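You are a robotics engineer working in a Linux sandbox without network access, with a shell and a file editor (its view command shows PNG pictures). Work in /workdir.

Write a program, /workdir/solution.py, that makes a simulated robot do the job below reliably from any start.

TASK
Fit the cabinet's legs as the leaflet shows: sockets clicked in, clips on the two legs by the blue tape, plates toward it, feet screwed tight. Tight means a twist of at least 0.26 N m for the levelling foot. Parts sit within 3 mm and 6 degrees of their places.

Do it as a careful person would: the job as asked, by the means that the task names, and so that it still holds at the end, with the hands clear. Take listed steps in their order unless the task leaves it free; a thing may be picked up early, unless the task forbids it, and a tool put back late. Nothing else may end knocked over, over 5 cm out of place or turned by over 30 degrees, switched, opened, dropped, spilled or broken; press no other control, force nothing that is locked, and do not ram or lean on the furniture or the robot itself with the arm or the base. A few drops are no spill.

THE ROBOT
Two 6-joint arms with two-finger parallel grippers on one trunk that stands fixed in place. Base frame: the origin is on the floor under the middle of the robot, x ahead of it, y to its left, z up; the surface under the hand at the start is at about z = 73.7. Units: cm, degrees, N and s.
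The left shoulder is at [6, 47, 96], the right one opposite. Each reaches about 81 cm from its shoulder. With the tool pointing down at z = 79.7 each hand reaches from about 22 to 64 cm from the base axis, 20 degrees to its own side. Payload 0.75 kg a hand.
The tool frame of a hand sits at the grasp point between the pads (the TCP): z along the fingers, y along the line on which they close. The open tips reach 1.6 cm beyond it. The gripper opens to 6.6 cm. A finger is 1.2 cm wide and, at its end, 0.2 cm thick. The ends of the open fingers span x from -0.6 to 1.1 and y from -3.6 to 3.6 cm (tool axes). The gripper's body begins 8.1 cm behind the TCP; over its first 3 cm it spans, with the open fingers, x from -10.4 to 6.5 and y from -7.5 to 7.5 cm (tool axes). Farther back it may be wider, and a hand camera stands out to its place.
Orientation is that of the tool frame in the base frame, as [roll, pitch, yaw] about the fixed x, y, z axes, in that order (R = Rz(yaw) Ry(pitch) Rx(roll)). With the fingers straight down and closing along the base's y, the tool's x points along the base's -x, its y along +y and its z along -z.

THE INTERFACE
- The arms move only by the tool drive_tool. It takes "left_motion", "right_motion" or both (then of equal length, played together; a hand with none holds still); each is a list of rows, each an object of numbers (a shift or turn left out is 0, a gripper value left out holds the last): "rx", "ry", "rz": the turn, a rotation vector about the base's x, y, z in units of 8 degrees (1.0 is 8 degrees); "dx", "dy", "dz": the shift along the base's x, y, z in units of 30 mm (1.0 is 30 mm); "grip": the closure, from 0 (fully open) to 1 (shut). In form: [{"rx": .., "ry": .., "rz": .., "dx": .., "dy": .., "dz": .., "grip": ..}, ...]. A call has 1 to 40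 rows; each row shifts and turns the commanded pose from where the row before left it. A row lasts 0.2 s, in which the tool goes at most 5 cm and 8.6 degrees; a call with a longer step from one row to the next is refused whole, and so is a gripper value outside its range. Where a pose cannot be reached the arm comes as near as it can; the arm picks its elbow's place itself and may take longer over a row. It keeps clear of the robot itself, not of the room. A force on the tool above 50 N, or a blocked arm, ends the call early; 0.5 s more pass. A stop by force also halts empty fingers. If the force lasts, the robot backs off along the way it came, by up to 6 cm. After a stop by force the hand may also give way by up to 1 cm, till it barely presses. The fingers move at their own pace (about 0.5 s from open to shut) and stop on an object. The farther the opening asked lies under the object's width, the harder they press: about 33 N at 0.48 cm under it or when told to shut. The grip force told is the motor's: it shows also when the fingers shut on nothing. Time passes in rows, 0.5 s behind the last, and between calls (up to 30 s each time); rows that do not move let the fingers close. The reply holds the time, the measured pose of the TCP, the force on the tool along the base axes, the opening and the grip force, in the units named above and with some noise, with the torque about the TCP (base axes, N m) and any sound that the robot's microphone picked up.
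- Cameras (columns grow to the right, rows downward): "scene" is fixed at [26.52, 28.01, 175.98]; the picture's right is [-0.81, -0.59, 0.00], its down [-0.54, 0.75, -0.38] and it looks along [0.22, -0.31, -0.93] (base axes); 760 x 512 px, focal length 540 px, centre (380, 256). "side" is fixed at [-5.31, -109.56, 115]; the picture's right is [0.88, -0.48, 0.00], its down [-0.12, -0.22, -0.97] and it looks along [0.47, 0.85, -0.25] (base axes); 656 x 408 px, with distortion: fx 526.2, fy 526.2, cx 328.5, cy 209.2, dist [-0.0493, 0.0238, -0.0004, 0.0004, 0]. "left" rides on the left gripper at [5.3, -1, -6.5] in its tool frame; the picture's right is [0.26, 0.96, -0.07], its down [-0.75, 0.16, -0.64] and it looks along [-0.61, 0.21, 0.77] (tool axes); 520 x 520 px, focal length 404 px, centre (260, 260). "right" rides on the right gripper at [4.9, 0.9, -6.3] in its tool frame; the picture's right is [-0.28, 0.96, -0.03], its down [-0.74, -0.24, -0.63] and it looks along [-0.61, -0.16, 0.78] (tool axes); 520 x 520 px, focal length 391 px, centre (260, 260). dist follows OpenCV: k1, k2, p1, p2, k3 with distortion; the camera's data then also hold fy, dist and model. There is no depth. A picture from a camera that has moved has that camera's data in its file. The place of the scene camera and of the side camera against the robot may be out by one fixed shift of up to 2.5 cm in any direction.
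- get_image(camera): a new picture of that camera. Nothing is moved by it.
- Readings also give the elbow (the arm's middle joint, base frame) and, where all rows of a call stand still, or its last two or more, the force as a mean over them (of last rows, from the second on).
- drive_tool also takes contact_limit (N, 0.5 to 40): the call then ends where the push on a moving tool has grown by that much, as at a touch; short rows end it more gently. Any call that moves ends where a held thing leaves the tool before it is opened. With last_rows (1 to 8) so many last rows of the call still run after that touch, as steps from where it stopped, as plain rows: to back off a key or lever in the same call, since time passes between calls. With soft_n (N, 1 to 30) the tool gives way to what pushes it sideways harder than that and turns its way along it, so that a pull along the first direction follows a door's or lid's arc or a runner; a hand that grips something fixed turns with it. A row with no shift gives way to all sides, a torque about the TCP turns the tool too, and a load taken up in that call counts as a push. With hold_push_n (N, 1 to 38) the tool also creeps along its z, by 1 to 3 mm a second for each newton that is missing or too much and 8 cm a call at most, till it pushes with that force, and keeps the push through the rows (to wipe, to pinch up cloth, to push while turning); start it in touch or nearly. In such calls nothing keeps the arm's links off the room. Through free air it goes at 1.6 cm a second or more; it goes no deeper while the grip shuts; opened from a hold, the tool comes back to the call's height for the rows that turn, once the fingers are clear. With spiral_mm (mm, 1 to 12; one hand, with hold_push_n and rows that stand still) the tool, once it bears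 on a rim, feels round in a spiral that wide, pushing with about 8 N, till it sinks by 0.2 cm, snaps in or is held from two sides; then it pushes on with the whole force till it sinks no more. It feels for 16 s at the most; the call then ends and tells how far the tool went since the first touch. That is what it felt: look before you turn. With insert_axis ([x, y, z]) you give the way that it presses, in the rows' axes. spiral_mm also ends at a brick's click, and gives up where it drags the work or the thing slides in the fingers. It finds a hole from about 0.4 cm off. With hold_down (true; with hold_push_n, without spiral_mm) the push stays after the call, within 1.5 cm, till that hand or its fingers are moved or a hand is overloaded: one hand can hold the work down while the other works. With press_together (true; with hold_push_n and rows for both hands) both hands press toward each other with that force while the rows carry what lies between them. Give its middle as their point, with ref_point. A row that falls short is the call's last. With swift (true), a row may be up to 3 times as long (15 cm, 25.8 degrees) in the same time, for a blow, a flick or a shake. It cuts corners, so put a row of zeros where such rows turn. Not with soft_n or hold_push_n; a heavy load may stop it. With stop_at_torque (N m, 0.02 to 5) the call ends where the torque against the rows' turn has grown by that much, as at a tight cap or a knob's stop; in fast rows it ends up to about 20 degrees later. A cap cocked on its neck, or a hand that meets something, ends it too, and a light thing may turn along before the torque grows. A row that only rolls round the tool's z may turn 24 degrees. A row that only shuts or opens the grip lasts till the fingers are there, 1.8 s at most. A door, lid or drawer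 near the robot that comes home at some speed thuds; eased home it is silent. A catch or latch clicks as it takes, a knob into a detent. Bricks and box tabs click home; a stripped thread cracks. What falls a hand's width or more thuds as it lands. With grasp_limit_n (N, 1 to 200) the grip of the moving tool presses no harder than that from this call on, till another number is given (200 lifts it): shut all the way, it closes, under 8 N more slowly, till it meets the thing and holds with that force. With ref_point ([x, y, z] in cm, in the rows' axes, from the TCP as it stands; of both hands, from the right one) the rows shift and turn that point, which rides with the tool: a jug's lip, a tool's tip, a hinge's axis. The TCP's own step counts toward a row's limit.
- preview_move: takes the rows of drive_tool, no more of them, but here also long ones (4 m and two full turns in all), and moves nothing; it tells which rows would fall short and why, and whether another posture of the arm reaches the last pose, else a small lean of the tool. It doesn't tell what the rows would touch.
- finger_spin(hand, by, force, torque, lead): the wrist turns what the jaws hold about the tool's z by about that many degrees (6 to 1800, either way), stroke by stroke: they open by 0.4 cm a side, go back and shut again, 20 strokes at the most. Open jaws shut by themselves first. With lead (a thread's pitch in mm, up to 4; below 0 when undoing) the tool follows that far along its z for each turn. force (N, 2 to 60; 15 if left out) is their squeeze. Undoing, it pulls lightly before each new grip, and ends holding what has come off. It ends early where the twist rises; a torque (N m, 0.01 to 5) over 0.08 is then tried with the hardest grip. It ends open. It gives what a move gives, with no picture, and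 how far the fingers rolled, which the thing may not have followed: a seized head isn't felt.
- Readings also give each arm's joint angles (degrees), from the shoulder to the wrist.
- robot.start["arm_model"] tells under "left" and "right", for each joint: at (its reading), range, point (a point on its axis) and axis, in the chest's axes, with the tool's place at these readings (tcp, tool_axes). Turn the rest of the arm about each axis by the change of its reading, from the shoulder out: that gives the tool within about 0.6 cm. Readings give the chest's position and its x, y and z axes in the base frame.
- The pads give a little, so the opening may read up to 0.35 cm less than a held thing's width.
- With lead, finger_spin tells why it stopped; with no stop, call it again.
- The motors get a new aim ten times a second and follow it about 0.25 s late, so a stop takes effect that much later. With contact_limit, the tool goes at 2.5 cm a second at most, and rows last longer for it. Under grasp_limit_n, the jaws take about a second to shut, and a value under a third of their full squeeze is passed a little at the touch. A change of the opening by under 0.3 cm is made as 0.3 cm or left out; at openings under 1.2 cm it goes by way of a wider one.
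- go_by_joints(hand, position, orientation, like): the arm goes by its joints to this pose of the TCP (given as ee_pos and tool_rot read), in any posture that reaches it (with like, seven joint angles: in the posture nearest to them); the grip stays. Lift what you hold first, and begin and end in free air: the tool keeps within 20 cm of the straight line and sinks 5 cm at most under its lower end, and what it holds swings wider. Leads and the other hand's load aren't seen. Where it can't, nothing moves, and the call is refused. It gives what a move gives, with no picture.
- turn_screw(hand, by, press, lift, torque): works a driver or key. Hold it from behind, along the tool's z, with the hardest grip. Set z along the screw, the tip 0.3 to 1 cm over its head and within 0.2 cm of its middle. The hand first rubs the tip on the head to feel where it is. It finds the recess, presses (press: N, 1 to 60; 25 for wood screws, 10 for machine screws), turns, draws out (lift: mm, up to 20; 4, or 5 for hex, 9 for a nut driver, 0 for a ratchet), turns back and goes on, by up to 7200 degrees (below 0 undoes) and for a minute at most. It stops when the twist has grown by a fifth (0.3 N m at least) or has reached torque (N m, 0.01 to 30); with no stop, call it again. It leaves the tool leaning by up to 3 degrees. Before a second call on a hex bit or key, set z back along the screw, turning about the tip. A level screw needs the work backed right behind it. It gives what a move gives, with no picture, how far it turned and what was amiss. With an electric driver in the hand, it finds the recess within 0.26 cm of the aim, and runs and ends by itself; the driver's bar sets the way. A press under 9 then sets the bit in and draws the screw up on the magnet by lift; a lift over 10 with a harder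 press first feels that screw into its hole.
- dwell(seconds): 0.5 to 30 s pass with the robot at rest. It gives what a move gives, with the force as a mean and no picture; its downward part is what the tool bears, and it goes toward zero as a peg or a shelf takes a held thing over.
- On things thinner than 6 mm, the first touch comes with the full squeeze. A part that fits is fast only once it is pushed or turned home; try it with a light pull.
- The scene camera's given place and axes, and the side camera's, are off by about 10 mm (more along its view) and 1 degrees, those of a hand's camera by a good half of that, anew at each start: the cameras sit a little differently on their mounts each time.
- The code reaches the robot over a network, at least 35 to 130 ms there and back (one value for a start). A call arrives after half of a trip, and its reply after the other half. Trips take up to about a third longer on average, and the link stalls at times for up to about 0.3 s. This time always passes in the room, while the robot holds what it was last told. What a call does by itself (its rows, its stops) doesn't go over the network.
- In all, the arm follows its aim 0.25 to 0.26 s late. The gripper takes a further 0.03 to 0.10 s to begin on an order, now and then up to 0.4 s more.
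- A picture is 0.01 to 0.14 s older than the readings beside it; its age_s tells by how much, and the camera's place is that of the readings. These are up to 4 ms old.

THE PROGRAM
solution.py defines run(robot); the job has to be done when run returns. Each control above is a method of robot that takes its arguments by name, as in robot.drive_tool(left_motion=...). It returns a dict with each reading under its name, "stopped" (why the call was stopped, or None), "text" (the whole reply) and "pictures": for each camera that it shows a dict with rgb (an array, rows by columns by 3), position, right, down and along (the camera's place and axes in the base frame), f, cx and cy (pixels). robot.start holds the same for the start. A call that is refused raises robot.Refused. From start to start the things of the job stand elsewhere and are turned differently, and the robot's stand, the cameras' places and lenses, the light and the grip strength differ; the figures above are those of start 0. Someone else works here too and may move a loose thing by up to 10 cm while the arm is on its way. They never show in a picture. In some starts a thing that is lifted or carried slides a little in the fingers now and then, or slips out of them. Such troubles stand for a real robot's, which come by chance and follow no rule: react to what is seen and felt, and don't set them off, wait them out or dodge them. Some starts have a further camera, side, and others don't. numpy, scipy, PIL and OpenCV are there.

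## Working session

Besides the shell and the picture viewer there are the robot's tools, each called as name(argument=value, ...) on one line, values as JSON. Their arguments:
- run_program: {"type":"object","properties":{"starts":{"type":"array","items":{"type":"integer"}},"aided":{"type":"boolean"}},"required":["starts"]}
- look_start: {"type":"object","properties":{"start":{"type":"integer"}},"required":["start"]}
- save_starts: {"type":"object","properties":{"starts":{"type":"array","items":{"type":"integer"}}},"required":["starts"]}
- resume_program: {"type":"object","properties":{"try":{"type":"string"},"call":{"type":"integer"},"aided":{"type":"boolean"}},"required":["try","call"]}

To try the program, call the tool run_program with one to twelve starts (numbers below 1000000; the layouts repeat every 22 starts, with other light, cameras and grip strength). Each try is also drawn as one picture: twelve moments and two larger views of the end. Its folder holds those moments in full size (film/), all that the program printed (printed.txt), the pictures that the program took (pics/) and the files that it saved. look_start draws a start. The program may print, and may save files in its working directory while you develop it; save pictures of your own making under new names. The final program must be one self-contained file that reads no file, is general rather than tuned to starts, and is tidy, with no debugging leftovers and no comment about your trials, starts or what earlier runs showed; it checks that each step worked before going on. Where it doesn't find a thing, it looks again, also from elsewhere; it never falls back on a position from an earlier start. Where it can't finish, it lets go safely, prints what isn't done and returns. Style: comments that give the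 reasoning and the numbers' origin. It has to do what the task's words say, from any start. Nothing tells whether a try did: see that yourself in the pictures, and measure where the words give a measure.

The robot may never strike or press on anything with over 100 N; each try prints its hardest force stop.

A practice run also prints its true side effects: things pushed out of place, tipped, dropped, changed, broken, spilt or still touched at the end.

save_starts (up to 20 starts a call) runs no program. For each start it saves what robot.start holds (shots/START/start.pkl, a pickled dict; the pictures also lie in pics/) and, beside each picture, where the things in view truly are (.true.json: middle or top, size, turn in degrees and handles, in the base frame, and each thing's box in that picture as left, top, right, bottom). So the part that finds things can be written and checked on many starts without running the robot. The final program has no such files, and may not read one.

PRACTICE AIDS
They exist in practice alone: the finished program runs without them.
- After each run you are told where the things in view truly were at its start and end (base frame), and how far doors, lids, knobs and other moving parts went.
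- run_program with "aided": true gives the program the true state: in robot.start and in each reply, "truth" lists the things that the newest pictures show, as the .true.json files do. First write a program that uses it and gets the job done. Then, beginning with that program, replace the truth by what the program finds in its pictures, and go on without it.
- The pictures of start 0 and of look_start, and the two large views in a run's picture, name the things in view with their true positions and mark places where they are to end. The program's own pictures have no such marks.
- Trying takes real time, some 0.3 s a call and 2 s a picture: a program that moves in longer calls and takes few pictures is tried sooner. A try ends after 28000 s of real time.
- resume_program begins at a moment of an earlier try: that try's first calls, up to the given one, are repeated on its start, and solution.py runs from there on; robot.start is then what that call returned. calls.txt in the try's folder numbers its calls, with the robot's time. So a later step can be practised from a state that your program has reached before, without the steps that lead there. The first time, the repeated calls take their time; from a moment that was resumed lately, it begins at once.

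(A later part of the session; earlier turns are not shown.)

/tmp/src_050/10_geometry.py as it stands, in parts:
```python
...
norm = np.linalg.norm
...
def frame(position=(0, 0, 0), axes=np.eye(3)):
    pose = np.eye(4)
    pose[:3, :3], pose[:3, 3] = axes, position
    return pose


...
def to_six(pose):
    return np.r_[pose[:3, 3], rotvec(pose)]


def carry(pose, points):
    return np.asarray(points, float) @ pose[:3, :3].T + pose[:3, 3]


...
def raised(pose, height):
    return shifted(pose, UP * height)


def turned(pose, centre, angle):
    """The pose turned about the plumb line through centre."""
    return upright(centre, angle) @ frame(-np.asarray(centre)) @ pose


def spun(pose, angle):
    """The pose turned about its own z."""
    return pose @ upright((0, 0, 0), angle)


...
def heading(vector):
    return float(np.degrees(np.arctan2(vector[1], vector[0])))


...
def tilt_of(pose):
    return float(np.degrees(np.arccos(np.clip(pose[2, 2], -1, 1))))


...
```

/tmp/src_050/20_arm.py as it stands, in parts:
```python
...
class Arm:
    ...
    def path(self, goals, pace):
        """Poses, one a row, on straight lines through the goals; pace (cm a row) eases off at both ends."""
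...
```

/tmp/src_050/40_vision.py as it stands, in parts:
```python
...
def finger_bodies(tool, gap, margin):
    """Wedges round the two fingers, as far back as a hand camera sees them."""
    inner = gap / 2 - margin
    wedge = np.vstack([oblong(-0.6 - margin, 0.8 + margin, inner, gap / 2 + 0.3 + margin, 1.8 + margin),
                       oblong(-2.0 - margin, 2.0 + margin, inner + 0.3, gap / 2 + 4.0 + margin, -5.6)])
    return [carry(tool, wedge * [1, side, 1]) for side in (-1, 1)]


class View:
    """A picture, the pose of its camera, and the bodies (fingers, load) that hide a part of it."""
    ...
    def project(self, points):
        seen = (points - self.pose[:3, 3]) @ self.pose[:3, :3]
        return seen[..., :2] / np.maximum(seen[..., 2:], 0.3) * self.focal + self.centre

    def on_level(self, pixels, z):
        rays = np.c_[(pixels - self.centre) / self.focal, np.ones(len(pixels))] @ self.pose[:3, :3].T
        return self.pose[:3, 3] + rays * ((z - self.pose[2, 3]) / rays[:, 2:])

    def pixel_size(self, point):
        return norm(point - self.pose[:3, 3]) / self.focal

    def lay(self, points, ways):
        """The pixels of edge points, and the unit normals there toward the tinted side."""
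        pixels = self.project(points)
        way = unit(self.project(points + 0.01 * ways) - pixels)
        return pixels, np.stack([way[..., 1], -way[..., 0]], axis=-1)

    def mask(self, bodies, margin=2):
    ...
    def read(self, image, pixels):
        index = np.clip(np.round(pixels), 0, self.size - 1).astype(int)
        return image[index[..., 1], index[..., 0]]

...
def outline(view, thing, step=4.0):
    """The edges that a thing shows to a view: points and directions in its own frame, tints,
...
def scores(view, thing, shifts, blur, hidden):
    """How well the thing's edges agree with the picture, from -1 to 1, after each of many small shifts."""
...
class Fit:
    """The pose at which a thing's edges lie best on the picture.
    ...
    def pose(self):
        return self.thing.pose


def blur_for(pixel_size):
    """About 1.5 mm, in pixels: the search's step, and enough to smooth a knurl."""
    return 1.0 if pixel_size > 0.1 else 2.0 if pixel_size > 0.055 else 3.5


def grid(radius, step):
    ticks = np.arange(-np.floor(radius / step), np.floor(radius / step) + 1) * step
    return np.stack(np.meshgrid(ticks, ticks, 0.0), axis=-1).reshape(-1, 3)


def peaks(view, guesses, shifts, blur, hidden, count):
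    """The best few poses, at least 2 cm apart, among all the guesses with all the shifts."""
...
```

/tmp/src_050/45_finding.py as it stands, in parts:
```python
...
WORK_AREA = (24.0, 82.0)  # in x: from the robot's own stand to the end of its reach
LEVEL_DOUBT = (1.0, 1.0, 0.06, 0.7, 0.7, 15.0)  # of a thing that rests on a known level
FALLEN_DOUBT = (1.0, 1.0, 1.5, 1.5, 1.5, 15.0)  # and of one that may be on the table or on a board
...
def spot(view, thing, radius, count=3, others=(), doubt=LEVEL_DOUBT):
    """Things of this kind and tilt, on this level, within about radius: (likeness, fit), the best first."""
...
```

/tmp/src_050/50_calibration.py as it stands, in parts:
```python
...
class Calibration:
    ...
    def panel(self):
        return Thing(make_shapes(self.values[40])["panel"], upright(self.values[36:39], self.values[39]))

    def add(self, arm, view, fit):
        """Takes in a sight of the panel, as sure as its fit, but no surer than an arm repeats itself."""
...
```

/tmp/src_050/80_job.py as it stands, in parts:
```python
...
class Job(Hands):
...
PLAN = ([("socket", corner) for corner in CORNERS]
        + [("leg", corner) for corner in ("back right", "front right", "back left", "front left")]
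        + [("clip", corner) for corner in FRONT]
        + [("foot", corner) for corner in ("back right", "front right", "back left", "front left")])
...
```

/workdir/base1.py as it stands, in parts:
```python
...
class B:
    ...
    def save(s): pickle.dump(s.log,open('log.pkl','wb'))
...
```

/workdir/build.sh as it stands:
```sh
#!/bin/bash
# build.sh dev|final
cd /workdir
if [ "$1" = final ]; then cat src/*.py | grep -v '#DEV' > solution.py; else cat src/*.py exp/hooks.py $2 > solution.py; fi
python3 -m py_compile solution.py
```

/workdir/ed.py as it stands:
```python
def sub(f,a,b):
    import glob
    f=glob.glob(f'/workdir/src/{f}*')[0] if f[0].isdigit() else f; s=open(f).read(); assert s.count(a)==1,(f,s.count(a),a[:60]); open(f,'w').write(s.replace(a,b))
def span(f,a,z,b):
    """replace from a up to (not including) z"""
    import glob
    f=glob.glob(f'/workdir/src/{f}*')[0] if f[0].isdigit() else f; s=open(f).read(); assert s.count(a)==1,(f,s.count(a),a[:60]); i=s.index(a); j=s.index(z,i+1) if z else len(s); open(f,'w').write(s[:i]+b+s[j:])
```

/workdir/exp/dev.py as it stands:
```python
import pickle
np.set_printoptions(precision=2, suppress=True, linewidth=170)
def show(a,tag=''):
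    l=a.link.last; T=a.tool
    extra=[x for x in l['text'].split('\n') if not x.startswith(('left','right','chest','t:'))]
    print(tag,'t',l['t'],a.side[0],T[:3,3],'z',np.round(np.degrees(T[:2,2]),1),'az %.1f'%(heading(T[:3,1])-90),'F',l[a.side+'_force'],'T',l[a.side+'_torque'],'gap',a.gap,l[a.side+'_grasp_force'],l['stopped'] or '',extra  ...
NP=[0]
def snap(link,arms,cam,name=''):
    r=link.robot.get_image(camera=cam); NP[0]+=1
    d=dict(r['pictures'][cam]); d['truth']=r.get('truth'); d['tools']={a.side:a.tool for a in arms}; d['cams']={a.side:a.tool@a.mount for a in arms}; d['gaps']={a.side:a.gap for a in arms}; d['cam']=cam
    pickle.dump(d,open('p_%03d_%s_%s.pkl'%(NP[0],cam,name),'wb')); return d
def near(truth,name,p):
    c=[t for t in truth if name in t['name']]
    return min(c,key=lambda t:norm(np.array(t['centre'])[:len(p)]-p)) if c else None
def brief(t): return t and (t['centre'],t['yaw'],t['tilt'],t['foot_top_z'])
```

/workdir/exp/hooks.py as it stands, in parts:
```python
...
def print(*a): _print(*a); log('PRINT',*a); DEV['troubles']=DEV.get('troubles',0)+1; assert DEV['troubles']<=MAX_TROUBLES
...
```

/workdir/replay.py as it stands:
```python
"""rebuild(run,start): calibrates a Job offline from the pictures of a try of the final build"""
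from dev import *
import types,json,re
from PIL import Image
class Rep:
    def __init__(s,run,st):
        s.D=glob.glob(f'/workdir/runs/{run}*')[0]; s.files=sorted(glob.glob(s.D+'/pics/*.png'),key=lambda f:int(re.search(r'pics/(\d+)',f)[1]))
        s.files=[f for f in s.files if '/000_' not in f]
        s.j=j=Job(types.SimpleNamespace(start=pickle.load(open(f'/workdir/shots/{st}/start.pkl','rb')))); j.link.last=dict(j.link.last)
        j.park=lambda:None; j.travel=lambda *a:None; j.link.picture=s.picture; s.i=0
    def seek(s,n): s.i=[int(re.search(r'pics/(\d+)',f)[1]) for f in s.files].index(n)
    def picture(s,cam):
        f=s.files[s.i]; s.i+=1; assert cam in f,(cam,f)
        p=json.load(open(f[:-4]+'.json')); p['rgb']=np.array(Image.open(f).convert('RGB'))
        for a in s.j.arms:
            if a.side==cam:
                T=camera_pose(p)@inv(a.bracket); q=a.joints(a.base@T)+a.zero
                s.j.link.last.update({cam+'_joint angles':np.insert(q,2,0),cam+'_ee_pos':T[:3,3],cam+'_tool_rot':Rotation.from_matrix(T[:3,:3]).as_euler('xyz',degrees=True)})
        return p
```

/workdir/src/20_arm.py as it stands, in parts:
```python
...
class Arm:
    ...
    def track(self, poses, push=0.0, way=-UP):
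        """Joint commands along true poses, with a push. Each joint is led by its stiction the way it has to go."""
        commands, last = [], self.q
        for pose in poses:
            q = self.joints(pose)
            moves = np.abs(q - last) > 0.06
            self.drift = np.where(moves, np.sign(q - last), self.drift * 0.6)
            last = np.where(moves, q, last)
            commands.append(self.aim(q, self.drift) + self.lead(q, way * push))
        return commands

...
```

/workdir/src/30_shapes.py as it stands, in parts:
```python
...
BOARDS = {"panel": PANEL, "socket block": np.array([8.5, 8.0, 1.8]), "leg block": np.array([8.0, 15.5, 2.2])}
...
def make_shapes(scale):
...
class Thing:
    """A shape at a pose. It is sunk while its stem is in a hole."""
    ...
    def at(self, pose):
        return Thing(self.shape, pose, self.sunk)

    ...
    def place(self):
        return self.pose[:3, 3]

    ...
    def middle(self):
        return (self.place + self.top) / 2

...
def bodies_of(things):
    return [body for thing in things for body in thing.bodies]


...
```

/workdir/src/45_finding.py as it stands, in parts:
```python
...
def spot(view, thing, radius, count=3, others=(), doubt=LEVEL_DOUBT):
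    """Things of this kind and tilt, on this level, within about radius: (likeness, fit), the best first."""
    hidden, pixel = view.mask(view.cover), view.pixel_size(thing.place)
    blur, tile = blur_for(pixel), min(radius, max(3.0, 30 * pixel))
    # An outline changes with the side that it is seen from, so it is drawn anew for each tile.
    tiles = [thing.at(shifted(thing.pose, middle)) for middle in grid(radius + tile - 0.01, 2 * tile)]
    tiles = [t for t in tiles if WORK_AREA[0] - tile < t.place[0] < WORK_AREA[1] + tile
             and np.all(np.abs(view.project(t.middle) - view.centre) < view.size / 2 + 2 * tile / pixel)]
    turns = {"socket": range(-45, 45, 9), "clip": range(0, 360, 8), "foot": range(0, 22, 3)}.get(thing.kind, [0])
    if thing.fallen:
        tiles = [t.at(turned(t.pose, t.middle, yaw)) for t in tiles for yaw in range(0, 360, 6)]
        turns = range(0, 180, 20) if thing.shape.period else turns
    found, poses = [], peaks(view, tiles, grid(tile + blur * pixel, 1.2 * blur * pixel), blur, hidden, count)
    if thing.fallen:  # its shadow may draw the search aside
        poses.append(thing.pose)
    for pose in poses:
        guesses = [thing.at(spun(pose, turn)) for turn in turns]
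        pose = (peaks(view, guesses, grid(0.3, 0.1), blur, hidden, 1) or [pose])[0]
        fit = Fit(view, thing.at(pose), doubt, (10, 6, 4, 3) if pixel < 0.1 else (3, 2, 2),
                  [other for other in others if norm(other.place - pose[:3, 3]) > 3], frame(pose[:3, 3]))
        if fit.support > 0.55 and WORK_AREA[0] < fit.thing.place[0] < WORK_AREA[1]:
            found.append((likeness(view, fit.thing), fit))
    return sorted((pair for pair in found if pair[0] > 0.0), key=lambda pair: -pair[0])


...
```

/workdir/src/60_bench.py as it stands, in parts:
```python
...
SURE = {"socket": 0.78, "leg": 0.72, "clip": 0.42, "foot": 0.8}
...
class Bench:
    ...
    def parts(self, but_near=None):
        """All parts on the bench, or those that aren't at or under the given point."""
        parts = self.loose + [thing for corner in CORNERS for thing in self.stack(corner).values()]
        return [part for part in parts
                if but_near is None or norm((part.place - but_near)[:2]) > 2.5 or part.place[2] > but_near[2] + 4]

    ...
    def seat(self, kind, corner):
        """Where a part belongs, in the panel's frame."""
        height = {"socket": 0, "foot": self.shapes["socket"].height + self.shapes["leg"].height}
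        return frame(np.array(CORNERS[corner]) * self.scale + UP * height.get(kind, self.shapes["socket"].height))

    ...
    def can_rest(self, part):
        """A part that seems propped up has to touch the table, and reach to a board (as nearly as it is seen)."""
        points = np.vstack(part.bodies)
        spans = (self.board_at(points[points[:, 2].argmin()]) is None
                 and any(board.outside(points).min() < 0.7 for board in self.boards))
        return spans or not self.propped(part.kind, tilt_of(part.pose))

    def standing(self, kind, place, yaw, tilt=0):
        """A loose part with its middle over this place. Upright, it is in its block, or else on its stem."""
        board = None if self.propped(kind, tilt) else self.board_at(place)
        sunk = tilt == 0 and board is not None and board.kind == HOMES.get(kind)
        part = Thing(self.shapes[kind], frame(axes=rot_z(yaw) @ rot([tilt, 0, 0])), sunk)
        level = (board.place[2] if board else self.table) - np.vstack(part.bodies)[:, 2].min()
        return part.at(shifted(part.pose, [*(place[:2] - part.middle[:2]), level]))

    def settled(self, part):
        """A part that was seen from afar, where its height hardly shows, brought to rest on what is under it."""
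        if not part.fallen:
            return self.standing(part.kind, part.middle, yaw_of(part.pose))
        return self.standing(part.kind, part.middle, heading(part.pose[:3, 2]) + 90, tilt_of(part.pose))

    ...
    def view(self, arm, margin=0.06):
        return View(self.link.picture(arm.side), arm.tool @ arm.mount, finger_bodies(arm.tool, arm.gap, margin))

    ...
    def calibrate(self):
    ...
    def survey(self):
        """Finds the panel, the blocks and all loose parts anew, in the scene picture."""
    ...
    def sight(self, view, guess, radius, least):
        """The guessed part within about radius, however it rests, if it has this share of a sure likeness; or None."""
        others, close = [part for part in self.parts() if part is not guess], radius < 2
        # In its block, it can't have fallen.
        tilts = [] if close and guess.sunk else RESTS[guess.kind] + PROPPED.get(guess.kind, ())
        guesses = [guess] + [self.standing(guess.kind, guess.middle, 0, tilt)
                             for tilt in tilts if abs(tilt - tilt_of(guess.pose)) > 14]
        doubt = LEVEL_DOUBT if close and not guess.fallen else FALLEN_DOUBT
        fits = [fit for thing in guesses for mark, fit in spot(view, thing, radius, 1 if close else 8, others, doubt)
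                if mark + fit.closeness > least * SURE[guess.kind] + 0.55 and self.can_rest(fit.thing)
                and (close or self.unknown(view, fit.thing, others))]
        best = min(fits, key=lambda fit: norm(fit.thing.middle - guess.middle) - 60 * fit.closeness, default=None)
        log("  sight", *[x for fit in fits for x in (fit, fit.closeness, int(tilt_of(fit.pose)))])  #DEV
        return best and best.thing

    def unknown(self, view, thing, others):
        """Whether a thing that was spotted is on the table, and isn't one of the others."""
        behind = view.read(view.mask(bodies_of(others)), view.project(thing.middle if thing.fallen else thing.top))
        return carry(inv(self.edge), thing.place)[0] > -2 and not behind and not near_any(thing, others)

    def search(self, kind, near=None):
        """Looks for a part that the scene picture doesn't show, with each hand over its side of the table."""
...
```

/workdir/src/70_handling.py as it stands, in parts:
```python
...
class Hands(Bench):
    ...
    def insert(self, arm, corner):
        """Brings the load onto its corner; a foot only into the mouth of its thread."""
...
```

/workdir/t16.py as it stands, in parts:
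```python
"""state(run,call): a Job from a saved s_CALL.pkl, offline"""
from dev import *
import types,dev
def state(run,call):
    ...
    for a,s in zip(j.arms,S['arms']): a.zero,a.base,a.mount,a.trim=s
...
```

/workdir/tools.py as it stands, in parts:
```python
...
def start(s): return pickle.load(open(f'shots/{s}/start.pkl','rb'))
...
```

```bash
cd /workdir && sed -n '/^def likeness/,/^def spot/p' src/45_finding.py; sed -n '/^def scores/,/^def peaks/p' src/40_vision.py; grep -n "TINTS\s*=" -B3 -A2 src/*.py | cut -c1-170; nproc; cat > /tmp/t37.py <<'E'
import sys; sys.path.insert(0,'/workdir')
from replay import *
r=Rep('058_start517',517); j=r.j; j.calibrate(); j.survey(); j.home=j.panel.pose
j.loose=[]
for k,c in PLAN[:-1]: j.fitted[c][k]=Thing(j.shapes[k],j.seat(k,c)); j.done.add((k,c))
r.seek(973); j.survey(); print(to_six(j.panel.pose),[(p.kind,p.place) for p in j.loose])
s=dict(j.link.robot.start); s.pop('truth',0); s['pictures']={k:dict(p,rgb=np.shape(p['rgb'])) for k,p in s['pictures'].items()}
pickle.dump(dict(start=s,scale=j.scale,scene_pose=j.scene_pose,done=j.done,home=j.home,edge=j.edge,arms=[(a.zero,a.base,a.mount,a.trim) for a in j.arms],things=[(t.kind,t.pose,t.sunk) for t in j.boards+j.parts()]),open(r.D+'/s_0.pkl','wb'))
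p=j.panel.place+[0,3,2]; out=[]
for f in r.files:
    n=int(re.search(r'pics/(\d+)',f)[1])
    if 780<n<1160 and 'scene' not in f:
        r.seek(n); v=j.view(j.arms['right' in f]); u=v.project(p)
        if np.all((u>10)&(u<510)) and not v.read(v.mask(v.cover),u): out.append(f.split('/')[-1][:-4])
print(' '.join(out)); open('/tmp/vis.txt','w').write(' '.join(out))
E
python3 /tmp/t37.py | tail -2; python3 - <<'E'
from PIL import Image, ImageDraw
n=open('/tmp/vis.txt').read().split()[:30]
im=Image.new('RGB',(6*260,(len(n)+5)//6*260))
for i,k in enumerate(n):
    p=Image.open('/workdir/runs/058_start517/pics/'+k+'.png').convert('RGB').resize((260,260)); ImageDraw.Draw(p).text((5,5),k,fill='yellow'); im.paste(p,(i%6*260,i//6*260))
im.save('/tmp/m.png')
E
```

```text
def likeness(view, thing):
    """The score of a thing's edges, or 0 if its colour is wrong for its kind."""
    points, ways, _, outer = outline(view, thing, 2.0)
    pixels, normals = view.lay(carry(thing.pose, points[outer]), ways[outer] @ thing.pose[:3, :3].T)
    hidden, pixel = view.mask(view.cover), view.pixel_size(thing.place)
    shown = ~view.read(hidden, pixels)
    if shown.sum() < 12:
        return 0.0
    inside = view.read(view.sharp, (pixels + normals * 0.6 / pixel)[shown]).mean(axis=1)
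    if thing.fallen:  # it shows its sheen or its shaded side, so little can be asked
        shades = inside / np.median(view.rgb[~hidden])
        right = np.median(shades) < 0.8 if thing.shape.tint == DARK else np.percentile(shades, 80) > 0.65
    elif thing.shape.tint == DARK:
        around = np.median(view.read(view.sharp, (pixels - normals * (2 + 0.2 / pixel))[shown]), axis=0)
        right = np.percentile(inside, 80) < 0.8 * around.mean()
    else:
        ring = carry(thing.pose, disc(1.9, thing.shape.height))
        right = np.median(view.read(view.rgb, view.project(ring))[:, 2]) > 0.75 * np.median(view.rgb[::8, ::8, 2])
    return float(scores(view, thing, np.zeros((1, 3)), blur_for(pixel), hidden)[0]) * right


def spot(view, thing, radius, count=3, others=(), doubt=LEVEL_DOUBT):
def scores(view, thing, shifts, blur, hidden):
    """How well the thing's edges agree with the picture, from -1 to 1, after each of many small shifts."""
    points, ways, tints, outer = outline(view, thing, 2.0)
    some = np.flatnonzero(~outer | (tints == DARK) | outer.all())  # the shaded sides of pale things hardly show
    some = some[np.linspace(0, len(some) - 1, min(len(some), 50 if thing.solids else 200)).astype(int)]
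    points = carry(thing.pose, points[some])
    normals = view.lay(points, ways[some] @ thing.pose[:3, :3].T)[1]
    x, y, z = (np.add.outer(shifts @ axis, (points - view.pose[:3, 3]) @ axis) for axis in view.pose[:3, :3].T)
    z = view.focal / np.maximum(z, 0.3)
    columns = np.clip(x * z + (view.centre[0] + 0.5), 0, view.size[0] - 1).astype(int)
    rows = np.clip(y * z + (view.centre[1] + 0.5), 0, view.size[1] - 1).astype(int)
    shown = ~hidden[rows, columns]
    agreement = np.einsum("spc,pc,sp->sp", view.field(blur)[rows, columns, tints[some]], normals, shown)
    if thing.fallen:  # with its sheen, it may be paler than its own shadow
        agreement = np.maximum(agreement, -0.7 * agreement)
    return agreement.sum(axis=1) / np.maximum(shown.sum(axis=1), 0.6 * len(some) + 1)


def edge_offsets(view, pixels, normals, tints, reach, either_way):
    """How far along each normal the picture's edge lies, and whether there is one."""
    steps = np.arange(-reach - 1, reach + 1.1, 0.5)
    line = (pixels[:, None] + steps[None, :, None] * normals[:, None]).astype(np.float32)
    colours = cv2.remap(view.sharp, line[..., 0], line[..., 1], cv2.INTER_CUBIC, borderMode=cv2.BORDER_REPLICATE)
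    change = colours[:, 2:] - colours[:, :-2]
    slope = np.einsum("psc,pc->ps", change, TINTS[tints])
    slope = np.where(either_way[:, None], np.maximum(slope, 0.7 * np.abs(change).mean(axis=2)), slope)
    before, here, after = slope[:, :-2], slope[:, 1:-1], slope[:, 2:]
    strength = here / (colours[:, 2:-2].mean(axis=2) + BLACK) * ((here >= before) & (here >= after) & (here > 1.2))
    best = (np.sqrt(strength) * np.exp(-0.7 * (steps[2:-2] / reach) ** 2)).argmax(axis=1)
    pick = np.arange(len(best)), best
    bend = np.minimum(before[pick] - 2 * here[pick] + after[pick], -1e-6)
    return steps[2:-2][best] + 0.25 * (before[pick] - after[pick]) / bend, strength[pick] > 0.018


class Fit:
    """The pose at which a thing's edges lie best on the picture.

    doubt is how far the guess may be off along and about the axes of the frame `about` (by default
    the thing's own). Afterwards, support is the share of its visible edge that the picture confirms,
    closeness a finer measure of the same, and weight the inverse covariance of the pose in that frame."""

    def __init__(self, view, thing, doubt, reaches=(10, 6, 4, 3, 3), others=(), about=None):
        self.thing, self.weight = thing.at(thing.pose), np.zeros((6, 6))
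        about = thing.pose if about is None else about
        seat, firmness = inv(thing.pose) @ about, np.diag(1 / np.array(doubt, float) ** 2)
        eye = view.pose[:3, 3]
        # Other things spoil a silhouette even from behind, but they hide marks only if they are higher.
        top = thing.place[2] + thing.shape.height
        bodies = bodies_of(others)
        hidden = view.mask(view.cover + [body for body in bodies if body[:, 2].max() > top + 0.2], 3)
        spoilt = view.mask(view.cover + bodies, 3)
        for reach in reaches:
            pose = self.thing.pose
            local, ways, tints, outer = outline(view, self.thing)
            pixels, normals = view.lay(carry(pose, local), ways @ pose[:3, :3].T)
            shown = ~np.where(outer, view.read(spoilt, pixels), view.read(hidden, pixels))
            # What lies behind a pale thing's outline, or behind the far rim of its top, may be paler still.
            far = (np.cross(ways, UP) * (local - carry(inv(pose), eye))).sum(axis=1) > 0
            either = (outer | far) & (tints == PALE) | thing.fallen
            local, tints, either, pixels, normals = (a[shown] for a in (local, tints, either, pixels, normals))
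            self.support, self.closeness, self.count = 0.0, 0.0, len(local)
            if self.count < 12:
                return
            offsets, found = edge_offsets(view, pixels, normals, tints, reach, either)
            for _ in range(4):
                here, points = self.thing.pose @ seat, carry(self.thing.pose, local)
                misses = ((view.project(points) - pixels) * normals).sum(axis=1) - offsets
                seen = (points - eye) @ view.pose[:3, :3]
                pull = np.c_[normals, -(normals * seen[:, :2]).sum(axis=1) / seen[:, 2]] * view.focal / seen[:, 2:]
                pull = pull @ view.pose[:3, :3].T
                rates = np.c_[pull @ here[:3, :3], np.radians(np.cross(points - here[:3, 3], pull) @ here[:3, :3])]
                trust = found / (1 + (misses / (reach / 4)) ** 2) ** 2
                self.weight = rates.T @ (rates * trust[:, None])
                step = np.linalg.solve(self.weight + firmness,
                                       rates.T @ (trust * misses) + firmness @ to_six(inv(about) @ here))
                self.thing.pose = here @ from_six(-step) @ inv(seat)
            self.support = float(np.mean(found & (np.abs(misses) < 1.3)))
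            self.closeness = float(np.mean(found / (1 + (misses / 0.7) ** 2)))
            self.debug = pixels, normals, offsets, found, misses, local  #DEV

    @property
    def pose(self):
        return self.thing.pose


def blur_for(pixel_size):
    """About 1.5 mm, in pixels: the search's step, and enough to smooth a knurl."""
    return 1.0 if pixel_size > 0.1 else 2.0 if pixel_size > 0.055 else 3.5


def grid(radius, step):
    ticks = np.arange(-np.floor(radius / step), np.floor(radius / step) + 1) * step
    return np.stack(np.meshgrid(ticks, ticks, 0.0), axis=-1).reshape(-1, 3)


def peaks(view, guesses, shifts, blur, hidden, count):
src/30_shapes.py-5-
src/30_shapes.py-6-# How a face differs from what lies round it, as weights of red, green and blue.
src/30_shapes.py-7-DARK, PALE, WOOD, BLUE = range(4)
src/30_shapes.py:8:TINTS = np.array([[-0.33, -0.34, -0.33], [-0.6, 0.0, 1.6], [1.5, 0.0, -0.5], [-1.0, 0.0, 1.0]], np.float32)
src/30_shapes.py-9-
src/30_shapes.py-10-
2
[ 38.83   4.6   75.58  -0.    -0.   -90.76] []
787_left 805_left 807_left 809_left 811_left 846_left 933_left 938_left 940_left 959_right 961_right 975_left 977_left 988_left 992_left 994_left 1013_right 1015_right 1029_left 1031_left 1042_left 1044_left 1046_left 1064_right 1066_right 1081_left 1083_left 1093_left 1097_left 1115_right 1117_right 1132_left 1134_left 1144_left 1148_left 1151_left 1153_left 1155_left
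```

View /tmp/m.png

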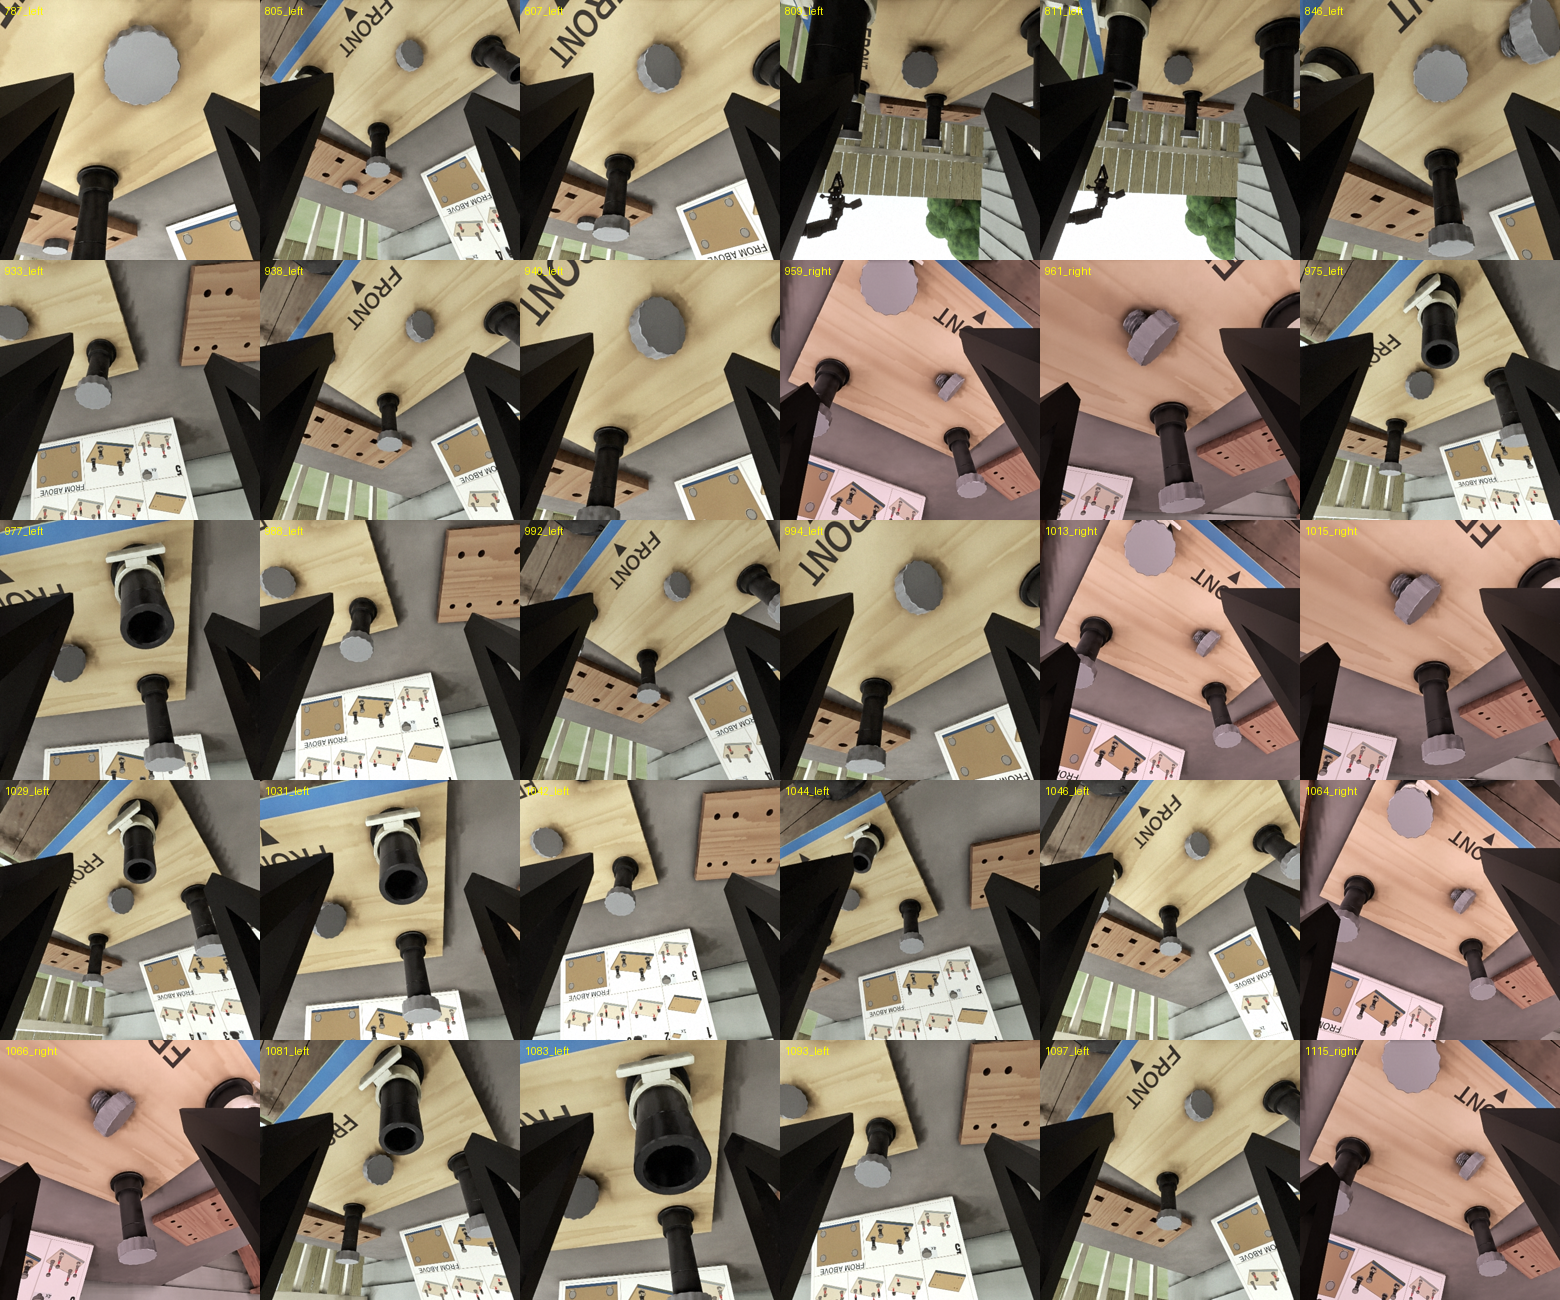

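```bash
cd /workdir && cat dev.py | head -12; cat > /tmp/t38.py <<'E'
import sys; sys.path.insert(0,'/workdir')
from replay import *
from t16 import state
import dev
r=Rep('058_start517',517); j=state('058_start517',0); r.j=j; j.link.last=dict(j.link.last); j.link.picture=r.picture
def show(p): return None if p is None else (p.middle.round(2).tolist(),round(tilt_of(p.pose)),round(heading(p.pose[:3,2])))
sp=dev.spot; V=[0]
def spot2(v,t,rad,*a):
    o=sp(v,t,rad,*a)
    if rad<2 and V[0]:
        for m,f in o: print('       mark %.2f close %.2f sup %.2f'%(m,f.closeness,f.support),show(f.thing))
    return o
dev.spot=spot2
if __name__=='__main__':
  V[0]=1
  pairs=((938,940,0),(959,961,1),(992,994,0),(1013,1015,1),(1064,1066,1),(1148,1151,0))
  for a,b,s in pairs[int(sys.argv[1])::2]:
    arm=j.arms[s]; part=j.standing('foot',arm.shoulder+([40,-42,0] if s==0 else [30,42,0]),0)
    for n,rad in ((a,15.),(b,1.9)):
        r.seek(n); part=j.sight(j.view(arm),part,rad,0.85); print(n,show(part))
        if part is None: break
        part=j.settled(part); print('  settled',show(part))
E
(python3 /tmp/t38.py 0 > /tmp/o0 2>&1 & python3 /tmp/t38.py 1 > /tmp/o1 2>&1; wait); cat /tmp/o0 /tmp/o1
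```

```text
import glob,pickle,sys,time,os
from tools import start,truth,mont
exec(''.join(open(f).read() for f in sorted(glob.glob('/workdir/src/*.py'))))
def log(*a): pass
STEPS=tuple(KIT)
np.set_printoptions(precision=2,suppress=True,linewidth=170)
KIND={'leg socket':'socket','cabinet leg':'leg','kick board clip':'clip','levelling foot':'foot','cabinet floor panel':'panel'}
def true_pose(t,shapes):
    sh=shapes[KIND[t['name']]]; c=np.array(t['centre'],float); sc=shapes['leg'].waist/3.2
    if sh.name=='panel': return upright(c+UP*.9*sc,t['yaw'])
    c[2]-=(sh.height-sh.stem)/2
    if sh.name=='clip': c+=rot_z(t['yaw'])@[0,.45*sc,0]
938 ([38.98, 7.6, 76.39], 180, 10)
  settled ([38.98, 7.6, 76.44], 180, 10)
       mark 0.65 close 0.44 sup 0.59 ([38.53, 7.57, 76.49], 154, -166)
940 None
992 None
1064 ([38.29, 8.17, 78.88], 90, -102)
  settled ([38.29, 8.17, 78.07], 90, -102)
       mark 0.71 close 0.44 sup 0.64 ([38.01, 7.7, 78.74], 92, -98)
       mark 0.69 close 0.46 sup 0.64 ([38.18, 7.84, 78.26], 93, -98)
       mark 0.39 close 0.48 sup 0.62 ([38.92, 8.49, 75.25], 180, -77)
1066 None
959 ([38.23, 7.72, 78.46], 52, 99)
  settled ([38.23, 7.72, 78.06], 52, 99)
       mark 0.54 close 0.61 sup 0.88 ([38.11, 7.82, 78.41], 53, 99)
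       mark 0.72 close 0.41 sup 0.57 ([38.55, 8.02, 77.78], 92, -97)
       mark 0.52 close 0.42 sup 0.57 ([39.44, 8.46, 74.74], 153, 149)
961 None
1013 ([38.11, 7.58, 78.72], 53, 98)
  settled ([38.11, 7.58, 78.04], 53, 98)
       mark 0.56 close 0.69 sup 0.89 ([38.13, 7.84, 78.41], 53, 99)
       mark 0.77 close 0.40 sup 0.58 ([38.21, 7.83, 78.38], 90, -97)
       mark 0.74 close 0.45 sup 0.62 ([38.64, 8.09, 77.57], 91, -97)
       mark 0.47 close 0.45 sup 0.61 ([39.51, 8.54, 74.7], 153, 135)
1015 ([38.13, 7.84, 78.41], 53, 99)
  settled ([38.13, 7.84, 78.04], 53, 99)
1148 ([38.42, 7.91, 77.96], 53, 96)
  settled ([38.42, 7.91, 78.05], 53, 96)
       mark 0.64 close 0.69 sup 0.93 ([38.28, 8.0, 78.29], 53, 97)
       mark 0.64 close 0.71 sup 0.96 ([38.28, 8.0, 78.29], 54, 97)
       mark 0.75 close 0.43 sup 0.57 ([38.5, 7.68, 77.38], 180, -133)
       mark 0.74 close 0.46 sup 0.63 ([38.51, 7.73, 77.39], 180, -84)
1151 ([38.28, 8.0, 78.29], 54, 97)
  settled ([38.28, 8.0, 78.04], 54, 97)
```

```bash
cd /workdir && cat > /tmp/t39.py <<'E'
import sys; sys.path.insert(0,'/tmp')
from t38 import *
for n,s in ((805,0),(807,0),(809,0),(811,0),(938,0),(940,0),(992,0),(994,0),(1046,0),(1097,0),(1148,0),(1151,0),(959,1),(961,1),(1015,1),(1064,1),(1066,1),(1115,1),(1117,1)):
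    r.seek(n); view=j.view(j.arms[s]); g=j.standing('foot',np.array([38.2,7.9,0]),98+90,52)
    f=max((Fit(view,g.at(spun(raised(g.pose,h),t)),FALLEN_DOUBT,(10,6,4,3),j.parts(),frame(g.place)) for t in range(0,22,3) for h in (0,.3)),key=lambda f:f.closeness); thing=f.thing
    points, ways, _, outer = outline(view, thing, 2.0)
    pixels, normals = view.lay(carry(thing.pose, points[outer]), ways[outer] @ thing.pose[:3, :3].T)
    hidden, pixel = view.mask(view.cover), view.pixel_size(thing.place)
    col=view.read(view.sharp, (pixels + normals * 0.6 / pixel)); sh=col.mean(axis=1)/np.median(view.rgb[~hidden])
    dk=view.mask(bodies_of([p for p in j.parts() if p.kind in('leg','socket')]),0)&~view.mask(view.cover+bodies_of([p for p in j.parts() if p.kind in('foot','clip')]))
    dk=cv2.erode(dk.astype(np.uint8),np.ones((9,9),np.uint8))>0
    print(n,'score %.2f close %.2f sup %.2f shade80 %.2f'%(scores(view,thing,np.zeros((1,3)),blur_for(pixel),hidden)[0],f.closeness,f.support,np.percentile(sh,80)),'dark90 %.2f'%(np.percentile(view.rgb[dk].mean(axis=1),90)/np.median(view.rgb[~hidden])),'px %.3f'%pixel,show(thing))
E
python3 /tmp/t39.py; ls *.py /tmp/t*.py | tr '\n' ' '
```

```text
805 score 0.59 close 0.75 sup 0.98 shade80 1.01 dark90 0.34 px 0.098 ([38.24, 7.94, 78.42], 54, 98)
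807 score 0.64 close 0.72 sup 0.97 shade80 0.98 dark90 0.28 px 0.061 ([38.33, 7.98, 78.2], 54, 98)
809 score 0.55 close 0.60 sup 0.85 shade80 0.63 dark90 0.20 px 0.078 ([38.5, 7.65, 77.93], 52, 98)
811 score 0.49 close 0.67 sup 0.95 shade80 0.66 dark90 0.15 px 0.095 ([38.39, 7.76, 77.95], 52, 96)
938 score 0.58 close 0.69 sup 0.96 shade80 1.00 dark90 0.34 px 0.094 ([38.46, 7.93, 77.95], 53, 97)
940 score 0.60 close 0.67 sup 0.91 shade80 0.99 dark90 0.21 px 0.048 ([38.28, 7.98, 78.23], 53, 97)
992 score 0.56 close 0.74 sup 0.99 shade80 0.96 dark90 0.31 px 0.101 ([38.38, 7.94, 78.07], 53, 97)
994 score 0.63 close 0.71 sup 0.96 shade80 1.02 dark90 0.26 px 0.056 ([38.29, 7.99, 78.27], 53, 98)
1046 score 0.60 close 0.77 sup 0.98 shade80 1.02 dark90 0.33 px 0.110 ([38.55, 7.91, 77.68], 52, 98)
1097 score 0.60 close 0.68 sup 0.91 shade80 1.00 dark90 0.34 px 0.095 ([38.54, 7.87, 77.72], 52, 97)
1148 score 0.59 close 0.74 sup 0.97 shade80 1.01 dark90 0.32 px 0.102 ([38.46, 7.9, 77.88], 52, 96)
1151 score 0.59 close 0.79 sup 0.87 shade80 1.02 dark90 0.26 px 0.055 ([38.29, 7.96, 78.24], 52, 99)
959 score 0.78 close 0.83 sup 0.94 shade80 1.07 dark90 0.38 px 0.087 ([38.23, 7.71, 78.49], 52, 98)
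961 score 0.54 close 0.67 sup 0.89 shade80 0.98 dark90 0.36 px 0.046 ([38.07, 7.79, 78.46], 53, 98)
1015 score 0.54 close 0.71 sup 0.92 shade80 0.96 dark90 0.37 px 0.051 ([38.14, 7.84, 78.41], 53, 98)
1064 score 0.49 close 0.80 sup 0.97 shade80 1.05 dark90 0.41 px 0.098 ([38.24, 7.89, 78.29], 52, 99)
1066 score 0.53 close 0.73 sup 0.95 shade80 0.97 dark90 0.38 px 0.056 ([38.1, 7.81, 78.4], 53, 99)
1115 score 0.79 close 0.86 sup 1.00 shade80 1.02 dark90 0.38 px 0.087 ([38.15, 7.64, 78.58], 52, 98)
1117 score 0.53 close 0.67 sup 0.90 shade80 0.97 dark90 0.37 px 0.045 ([38.1, 7.83, 78.4], 53, 98)
/tmp/t20.py /tmp/t21.py /tmp/t22.py /tmp/t23.py /tmp/t30.py /tmp/t31.py /tmp/t32.py /tmp/t33.py /tmp/t34.py /tmp/t35.py /tmp/t36.py /tmp/t37.py /tmp/t38.py /tmp/t39.py /tmp/turns.py /tmp/tw.py base0.py base1.py cal6.py calfit.py calstudy.py dev.py ed.py kp.py mkresume.py mont.py mp.py pv.py replay.py sag.py solution.py stats.py t1.py t10.py t11.py t12.py t13.py t14.py t15.py t16.py t17.py t18.py t19.py t2.py t20.py t21.py t3.py t4.py t5.py t6.py t7.py t8.py t9.py tools.py tr.py verify.py 
```

```bash
cd /workdir && rm -rf keep/src_058 && cp -r src keep/src_058 && python3 - <<'E'
from ed import *
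span('45','''    for pose in poses:
        guesses = [thing.at(spun(pose, turn)) for turn in turns]''','''        if fit.support > 0.55 and WORK_AREA''','''
    def fit_near(pose):
        guesses = [thing.at(spun(pose, turn)) for turn in turns]
        pose = (peaks(view, guesses, grid(0.3, 0.1), blur, hidden, 1) or [pose])[0]
        return Fit(view, thing.at(pose), doubt, (10, 6, 4, 3) if pixel < 0.1 else (3, 2, 2),
                   [other for other in others if norm(other.place - pose[:3, 3]) > 3], frame(pose[:3, 3]))

    for pose in poses:
        fit = fit_near(pose)
        # A toppled foot has much the same rough outline whichever way it lies, so all ways are fitted.
        if thing.fallen and thing.kind == "foot" and 0.4 < fit.support < 0.85:
            ways = [thing.at(turned(pose, thing.at(pose).middle, yaw)) for yaw in range(0, 360, 15)]
            fits = [fit_near(peak) for way in ways for peak in peaks(view, [way], grid(1.0, 0.2), blur, hidden, 1)]
            fit = max([fit] + fits, key=lambda fit: fit.closeness)
''')
sub('60','''        fits = [fit for thing in guesses for mark, fit in spot(view, thing, radius, 1 if close else 8, others, doubt)
                if mark + fit.closeness > least * SURE[guess.kind] + 0.55 and self.can_rest(fit.thing)
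                and (close or self.unknown(view, fit.thing, others))]
''','''        # Flutes and thread lower a foot's likeness; a well confirmed outline makes up for that.
        fits = [fit for thing in guesses for mark, fit in spot(view, thing, radius, 1 if close else 8, others, doubt)
                if mark + fit.closeness + 0.15 * (guess.kind == "foot" and fit.support > 0.85) > enough
                and self.can_rest(fit.thing) and (close or self.unknown(view, fit.thing, others))]
''')
sub('60','''        doubt = LEVEL_DOUBT if close and not guess.fallen else FALLEN_DOUBT
''','''        doubt, enough = LEVEL_DOUBT if close and not guess.fallen else FALLEN_DOUBT, least * SURE[guess.kind] + 0.55
''')
E
cat > /tmp/t40.py <<'E'
import sys; sys.path.insert(0,'/tmp')
from t38 import *
pairs=((938,940,0),(959,961,1),(992,994,0),(1013,1015,1),(1064,1066,1),(1115,1117,1),(1046,0,0),(1097,0,0),(805,807,0),(1148,1151,0))
for a,b,s in pairs[int(sys.argv[1])::2]:
    arm=j.arms[s]; part=j.standing('foot',arm.shoulder+([30,-42,0] if s==0 else [30,42,0]),0); o=[]
    for n,rad in ((a,15.),(b,1.9)):
        if not n: break
        r.seek(n); t=time.time(); part=j.sight(j.view(arm),part,rad,0.85); o+=[n,show(part),'%.0fs'%(time.time()-t)]
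        if part is None: break
        part=j.settled(part)
    print(*o,flush=True)
E
(timeout 550 python3 /tmp/t40.py 0 > /tmp/o0 2>&1 & timeout 550 python3 /tmp/t40.py 1 > /tmp/o1 2>&1; wait); cat /tmp/o0 /tmp/o1; cat t16.py | head -30
```

```text
938 ([38.43, 7.93, 78.01], 53, 98) 20s 940 ([38.27, 7.99, 78.27], 53, 97) 3s
992 ([38.44, 7.93, 77.93], 53, 98) 29s 994 ([38.28, 7.99, 78.28], 54, 98) 3s
1064 None 21s
1046 ([38.6, 7.89, 77.55], 52, 98) 39s
805 ([38.25, 7.94, 78.39], 53, 98) 24s 807 ([38.3, 7.99, 78.29], 54, 97) 3s
959 ([38.23, 7.72, 78.46], 52, 99) 23s 961 ([38.11, 7.82, 78.41], 53, 99) 3s
1013 ([38.11, 7.58, 78.72], 53, 98) 22s 1015 ([38.13, 7.84, 78.41], 53, 99) 2s
1115 ([38.21, 7.71, 78.46], 52, 98) 23s 1117 None 3s
1097 ([38.51, 7.88, 77.79], 52, 97) 21s
1148 ([38.48, 7.9, 77.83], 52, 96) 29s 1151 ([38.28, 8.0, 78.28], 54, 97) 3s
"""state(run,call): a Job from a saved s_CALL.pkl, offline"""
from dev import *
import types,dev
def state(run,call):
    S=pickle.load(open(glob.glob(f'/workdir/runs/{run}*')[0]+f'/s_{call}.pkl','rb'))
    first=dict(S['start']); first['pictures']={k:dict(p,rgb=np.zeros(p['rgb'],np.uint8)) for k,p in first['pictures'].items()}
    j=Job(types.SimpleNamespace(start=first)); j.shapes=make_shapes(S['scale']); j.scene_pose=S['scene_pose']; j.home,j.edge=S['home'],S['edge']
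    for a,s in zip(j.arms,S['arms']): a.zero,a.base,a.mount,a.trim=s
    for kind,pose,sunk in S['things']:
        t=Thing(j.shapes[kind],pose,sunk)
        if kind=='panel': j.panel=t
        elif kind in BOARDS: j.blocks[kind]=t
        else:
            local=inv(j.panel.pose)@pose; c=[c for c in CORNERS if norm((local-j.seat(kind,c))[:2,3])<1.5]
            if c: j.fitted[c[0]][kind]=t.at(local)
            else: j.loose.append(t)
    j.done=S['done']; return j
```

```bash
cd /workdir && cat > /tmp/t41.py <<'E'
import sys,glob,re,pickle,types,time
src=sys.argv[1]
exec(''.join(open(f).read() for f in sorted(glob.glob(src+'/*.py'))))
def log(*a): pass
cases=[]
for f in sorted(glob.glob('/workdir/runs/0[2-5]*/log.txt')):
    if int(f.split('/')[3][:3])<26: continue
    step=''
    for l in open(f):
        if '==' in l: step=l
        m=re.match(r' *\d+ #(\d+) c\d+ +sight',l)
        if m and 'foot' in step: cases.append((f[:-7],int(m[1])))
out={}
S=pickle.load(open('/workdir/shots/517/start.pkl','rb'))
nfar=nup=0
for D,n in cases:
    try: d=pickle.load(open(D+'p_%03d.pkl'%n,'rb'))
    except Exception: continue
    j=Job(types.SimpleNamespace(start=S)); j.shapes=make_shapes(d['scale']); j.edge=frame([25,0,0])
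    for kind,pose,sunk in d['things']:
        t=Thing(j.shapes[kind],pose,sunk)
        if kind=='panel': j.panel=t
        elif kind in BOARDS: j.blocks[kind]=t
        else: j.loose.append(t)
    p=dict(d,rgb=cv2.imdecode(d['rgb'],-1)); v=View(p,d['pose'],finger_bodies(d['tool'],d['gap'],0.06))
    c=[t for t in j.loose if t.kind=='foot' and t.place[2]<j.panel.place[2]+5 and norm(t.middle-d['pose'][:3,3])<26 and norm(v.project(t.middle)-[260,150])<130]
    if c:
        g=min(c,key=lambda t:norm(v.project(t.middle)-[260,150]))
        if g.sunk: continue
        if not g.fallen:
            nup+=1
            if nup%2: continue
        r=j.sight(v,g,1.5,0.55)
    elif d['pose'][2,3]>j.table+27:
        nfar+=1
        if nfar%3 or nfar>36: continue
        g=j.standing('foot',v.on_level(np.array([[260.,150]]),j.table)[0],0); r=j.sight(v,g,15.,0.85)
    else: continue
    print(D[14:-1],n,'close' if c else 'far',round(tilt_of(g.pose)),'->',r and (r.middle[:2].round(1).tolist(),round(tilt_of(r.pose)),round(heading(r.pose[:3,2])) if r.fallen else 0),flush=True)
print('end',nup,nfar)
E
export OMP_NUM_THREADS=1 OPENBLAS_NUM_THREADS=1; (timeout 1100 python3 /tmp/t41.py /workdir/keep/src_058 > /tmp/o0 2>&1 & timeout 1100 python3 /tmp/t41.py /workdir/src > /tmp/o1 2>&1; wait); wc -l /tmp/o0 /tmp/o1; tail -n1 /tmp/o0 /tmp/o1; diff /tmp/o0 /tmp/o1 | head -50; grep -c far /tmp/o1; grep -v "close 0 -> (.*, [01], 0)" /tmp/o1 | head -40
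```

```text
  99 /tmp/o0
  99 /tmp/o1
 198 total
==> /tmp/o0 <==
end 157 188

==> /tmp/o1 <==
end 157 188
68c68
< 034_start402 85 close 180 -> ([55.0, -1.0], 179, 87)
---
> 034_start402 85 close 180 -> ([55.0, -1.0], 180, 90)
12
027_start240 74 far 0 -> None
027_start240 77 far 0 -> None
027_start240 81 close 180 -> ([39.9, -51.7], 180, 152)
027_start240 82 close 90 -> ([41.6, -0.8], 90, -22)
027_start240 83 close 52 -> ([34.0, -4.8], 52, -63)
027_start242 141 far 0 -> None
032_start283 79 close 0 -> None
032_start283 81 close 53 -> ([36.9, 3.3], 50, 76)
033_start336 76 far 0 -> None
033_start336 79 far 0 -> None
033_start336 83 far 0 -> None
033_start336 86 far 0 -> None
033_start336 89 far 0 -> None
033_start336 92 far 0 -> None
033_start336 101 far 0 -> None
033_start336 104 far 0 -> None
033_start336 107 far 0 -> None
034_start402 85 close 180 -> ([55.0, -1.0], 180, 90)
034_start402 91 close 91 -> None
049_start475 4 close 154 -> ([39.1, 26.8], 155, -88)
049_start475 5 close 90 -> ([40.4, 4.7], 90, 37)
end 157 188
```

```bash
cd /workdir && ./build.sh final && cp solution.py keep/solution_060.py && grep -cE "DEV|pickle|[^.]open\(" solution.py; awk 'length>120' solution.py | wc -l; diff keep/solution_058.py solution.py | grep -c '^[<>]'
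```

```text
0
0
22
```

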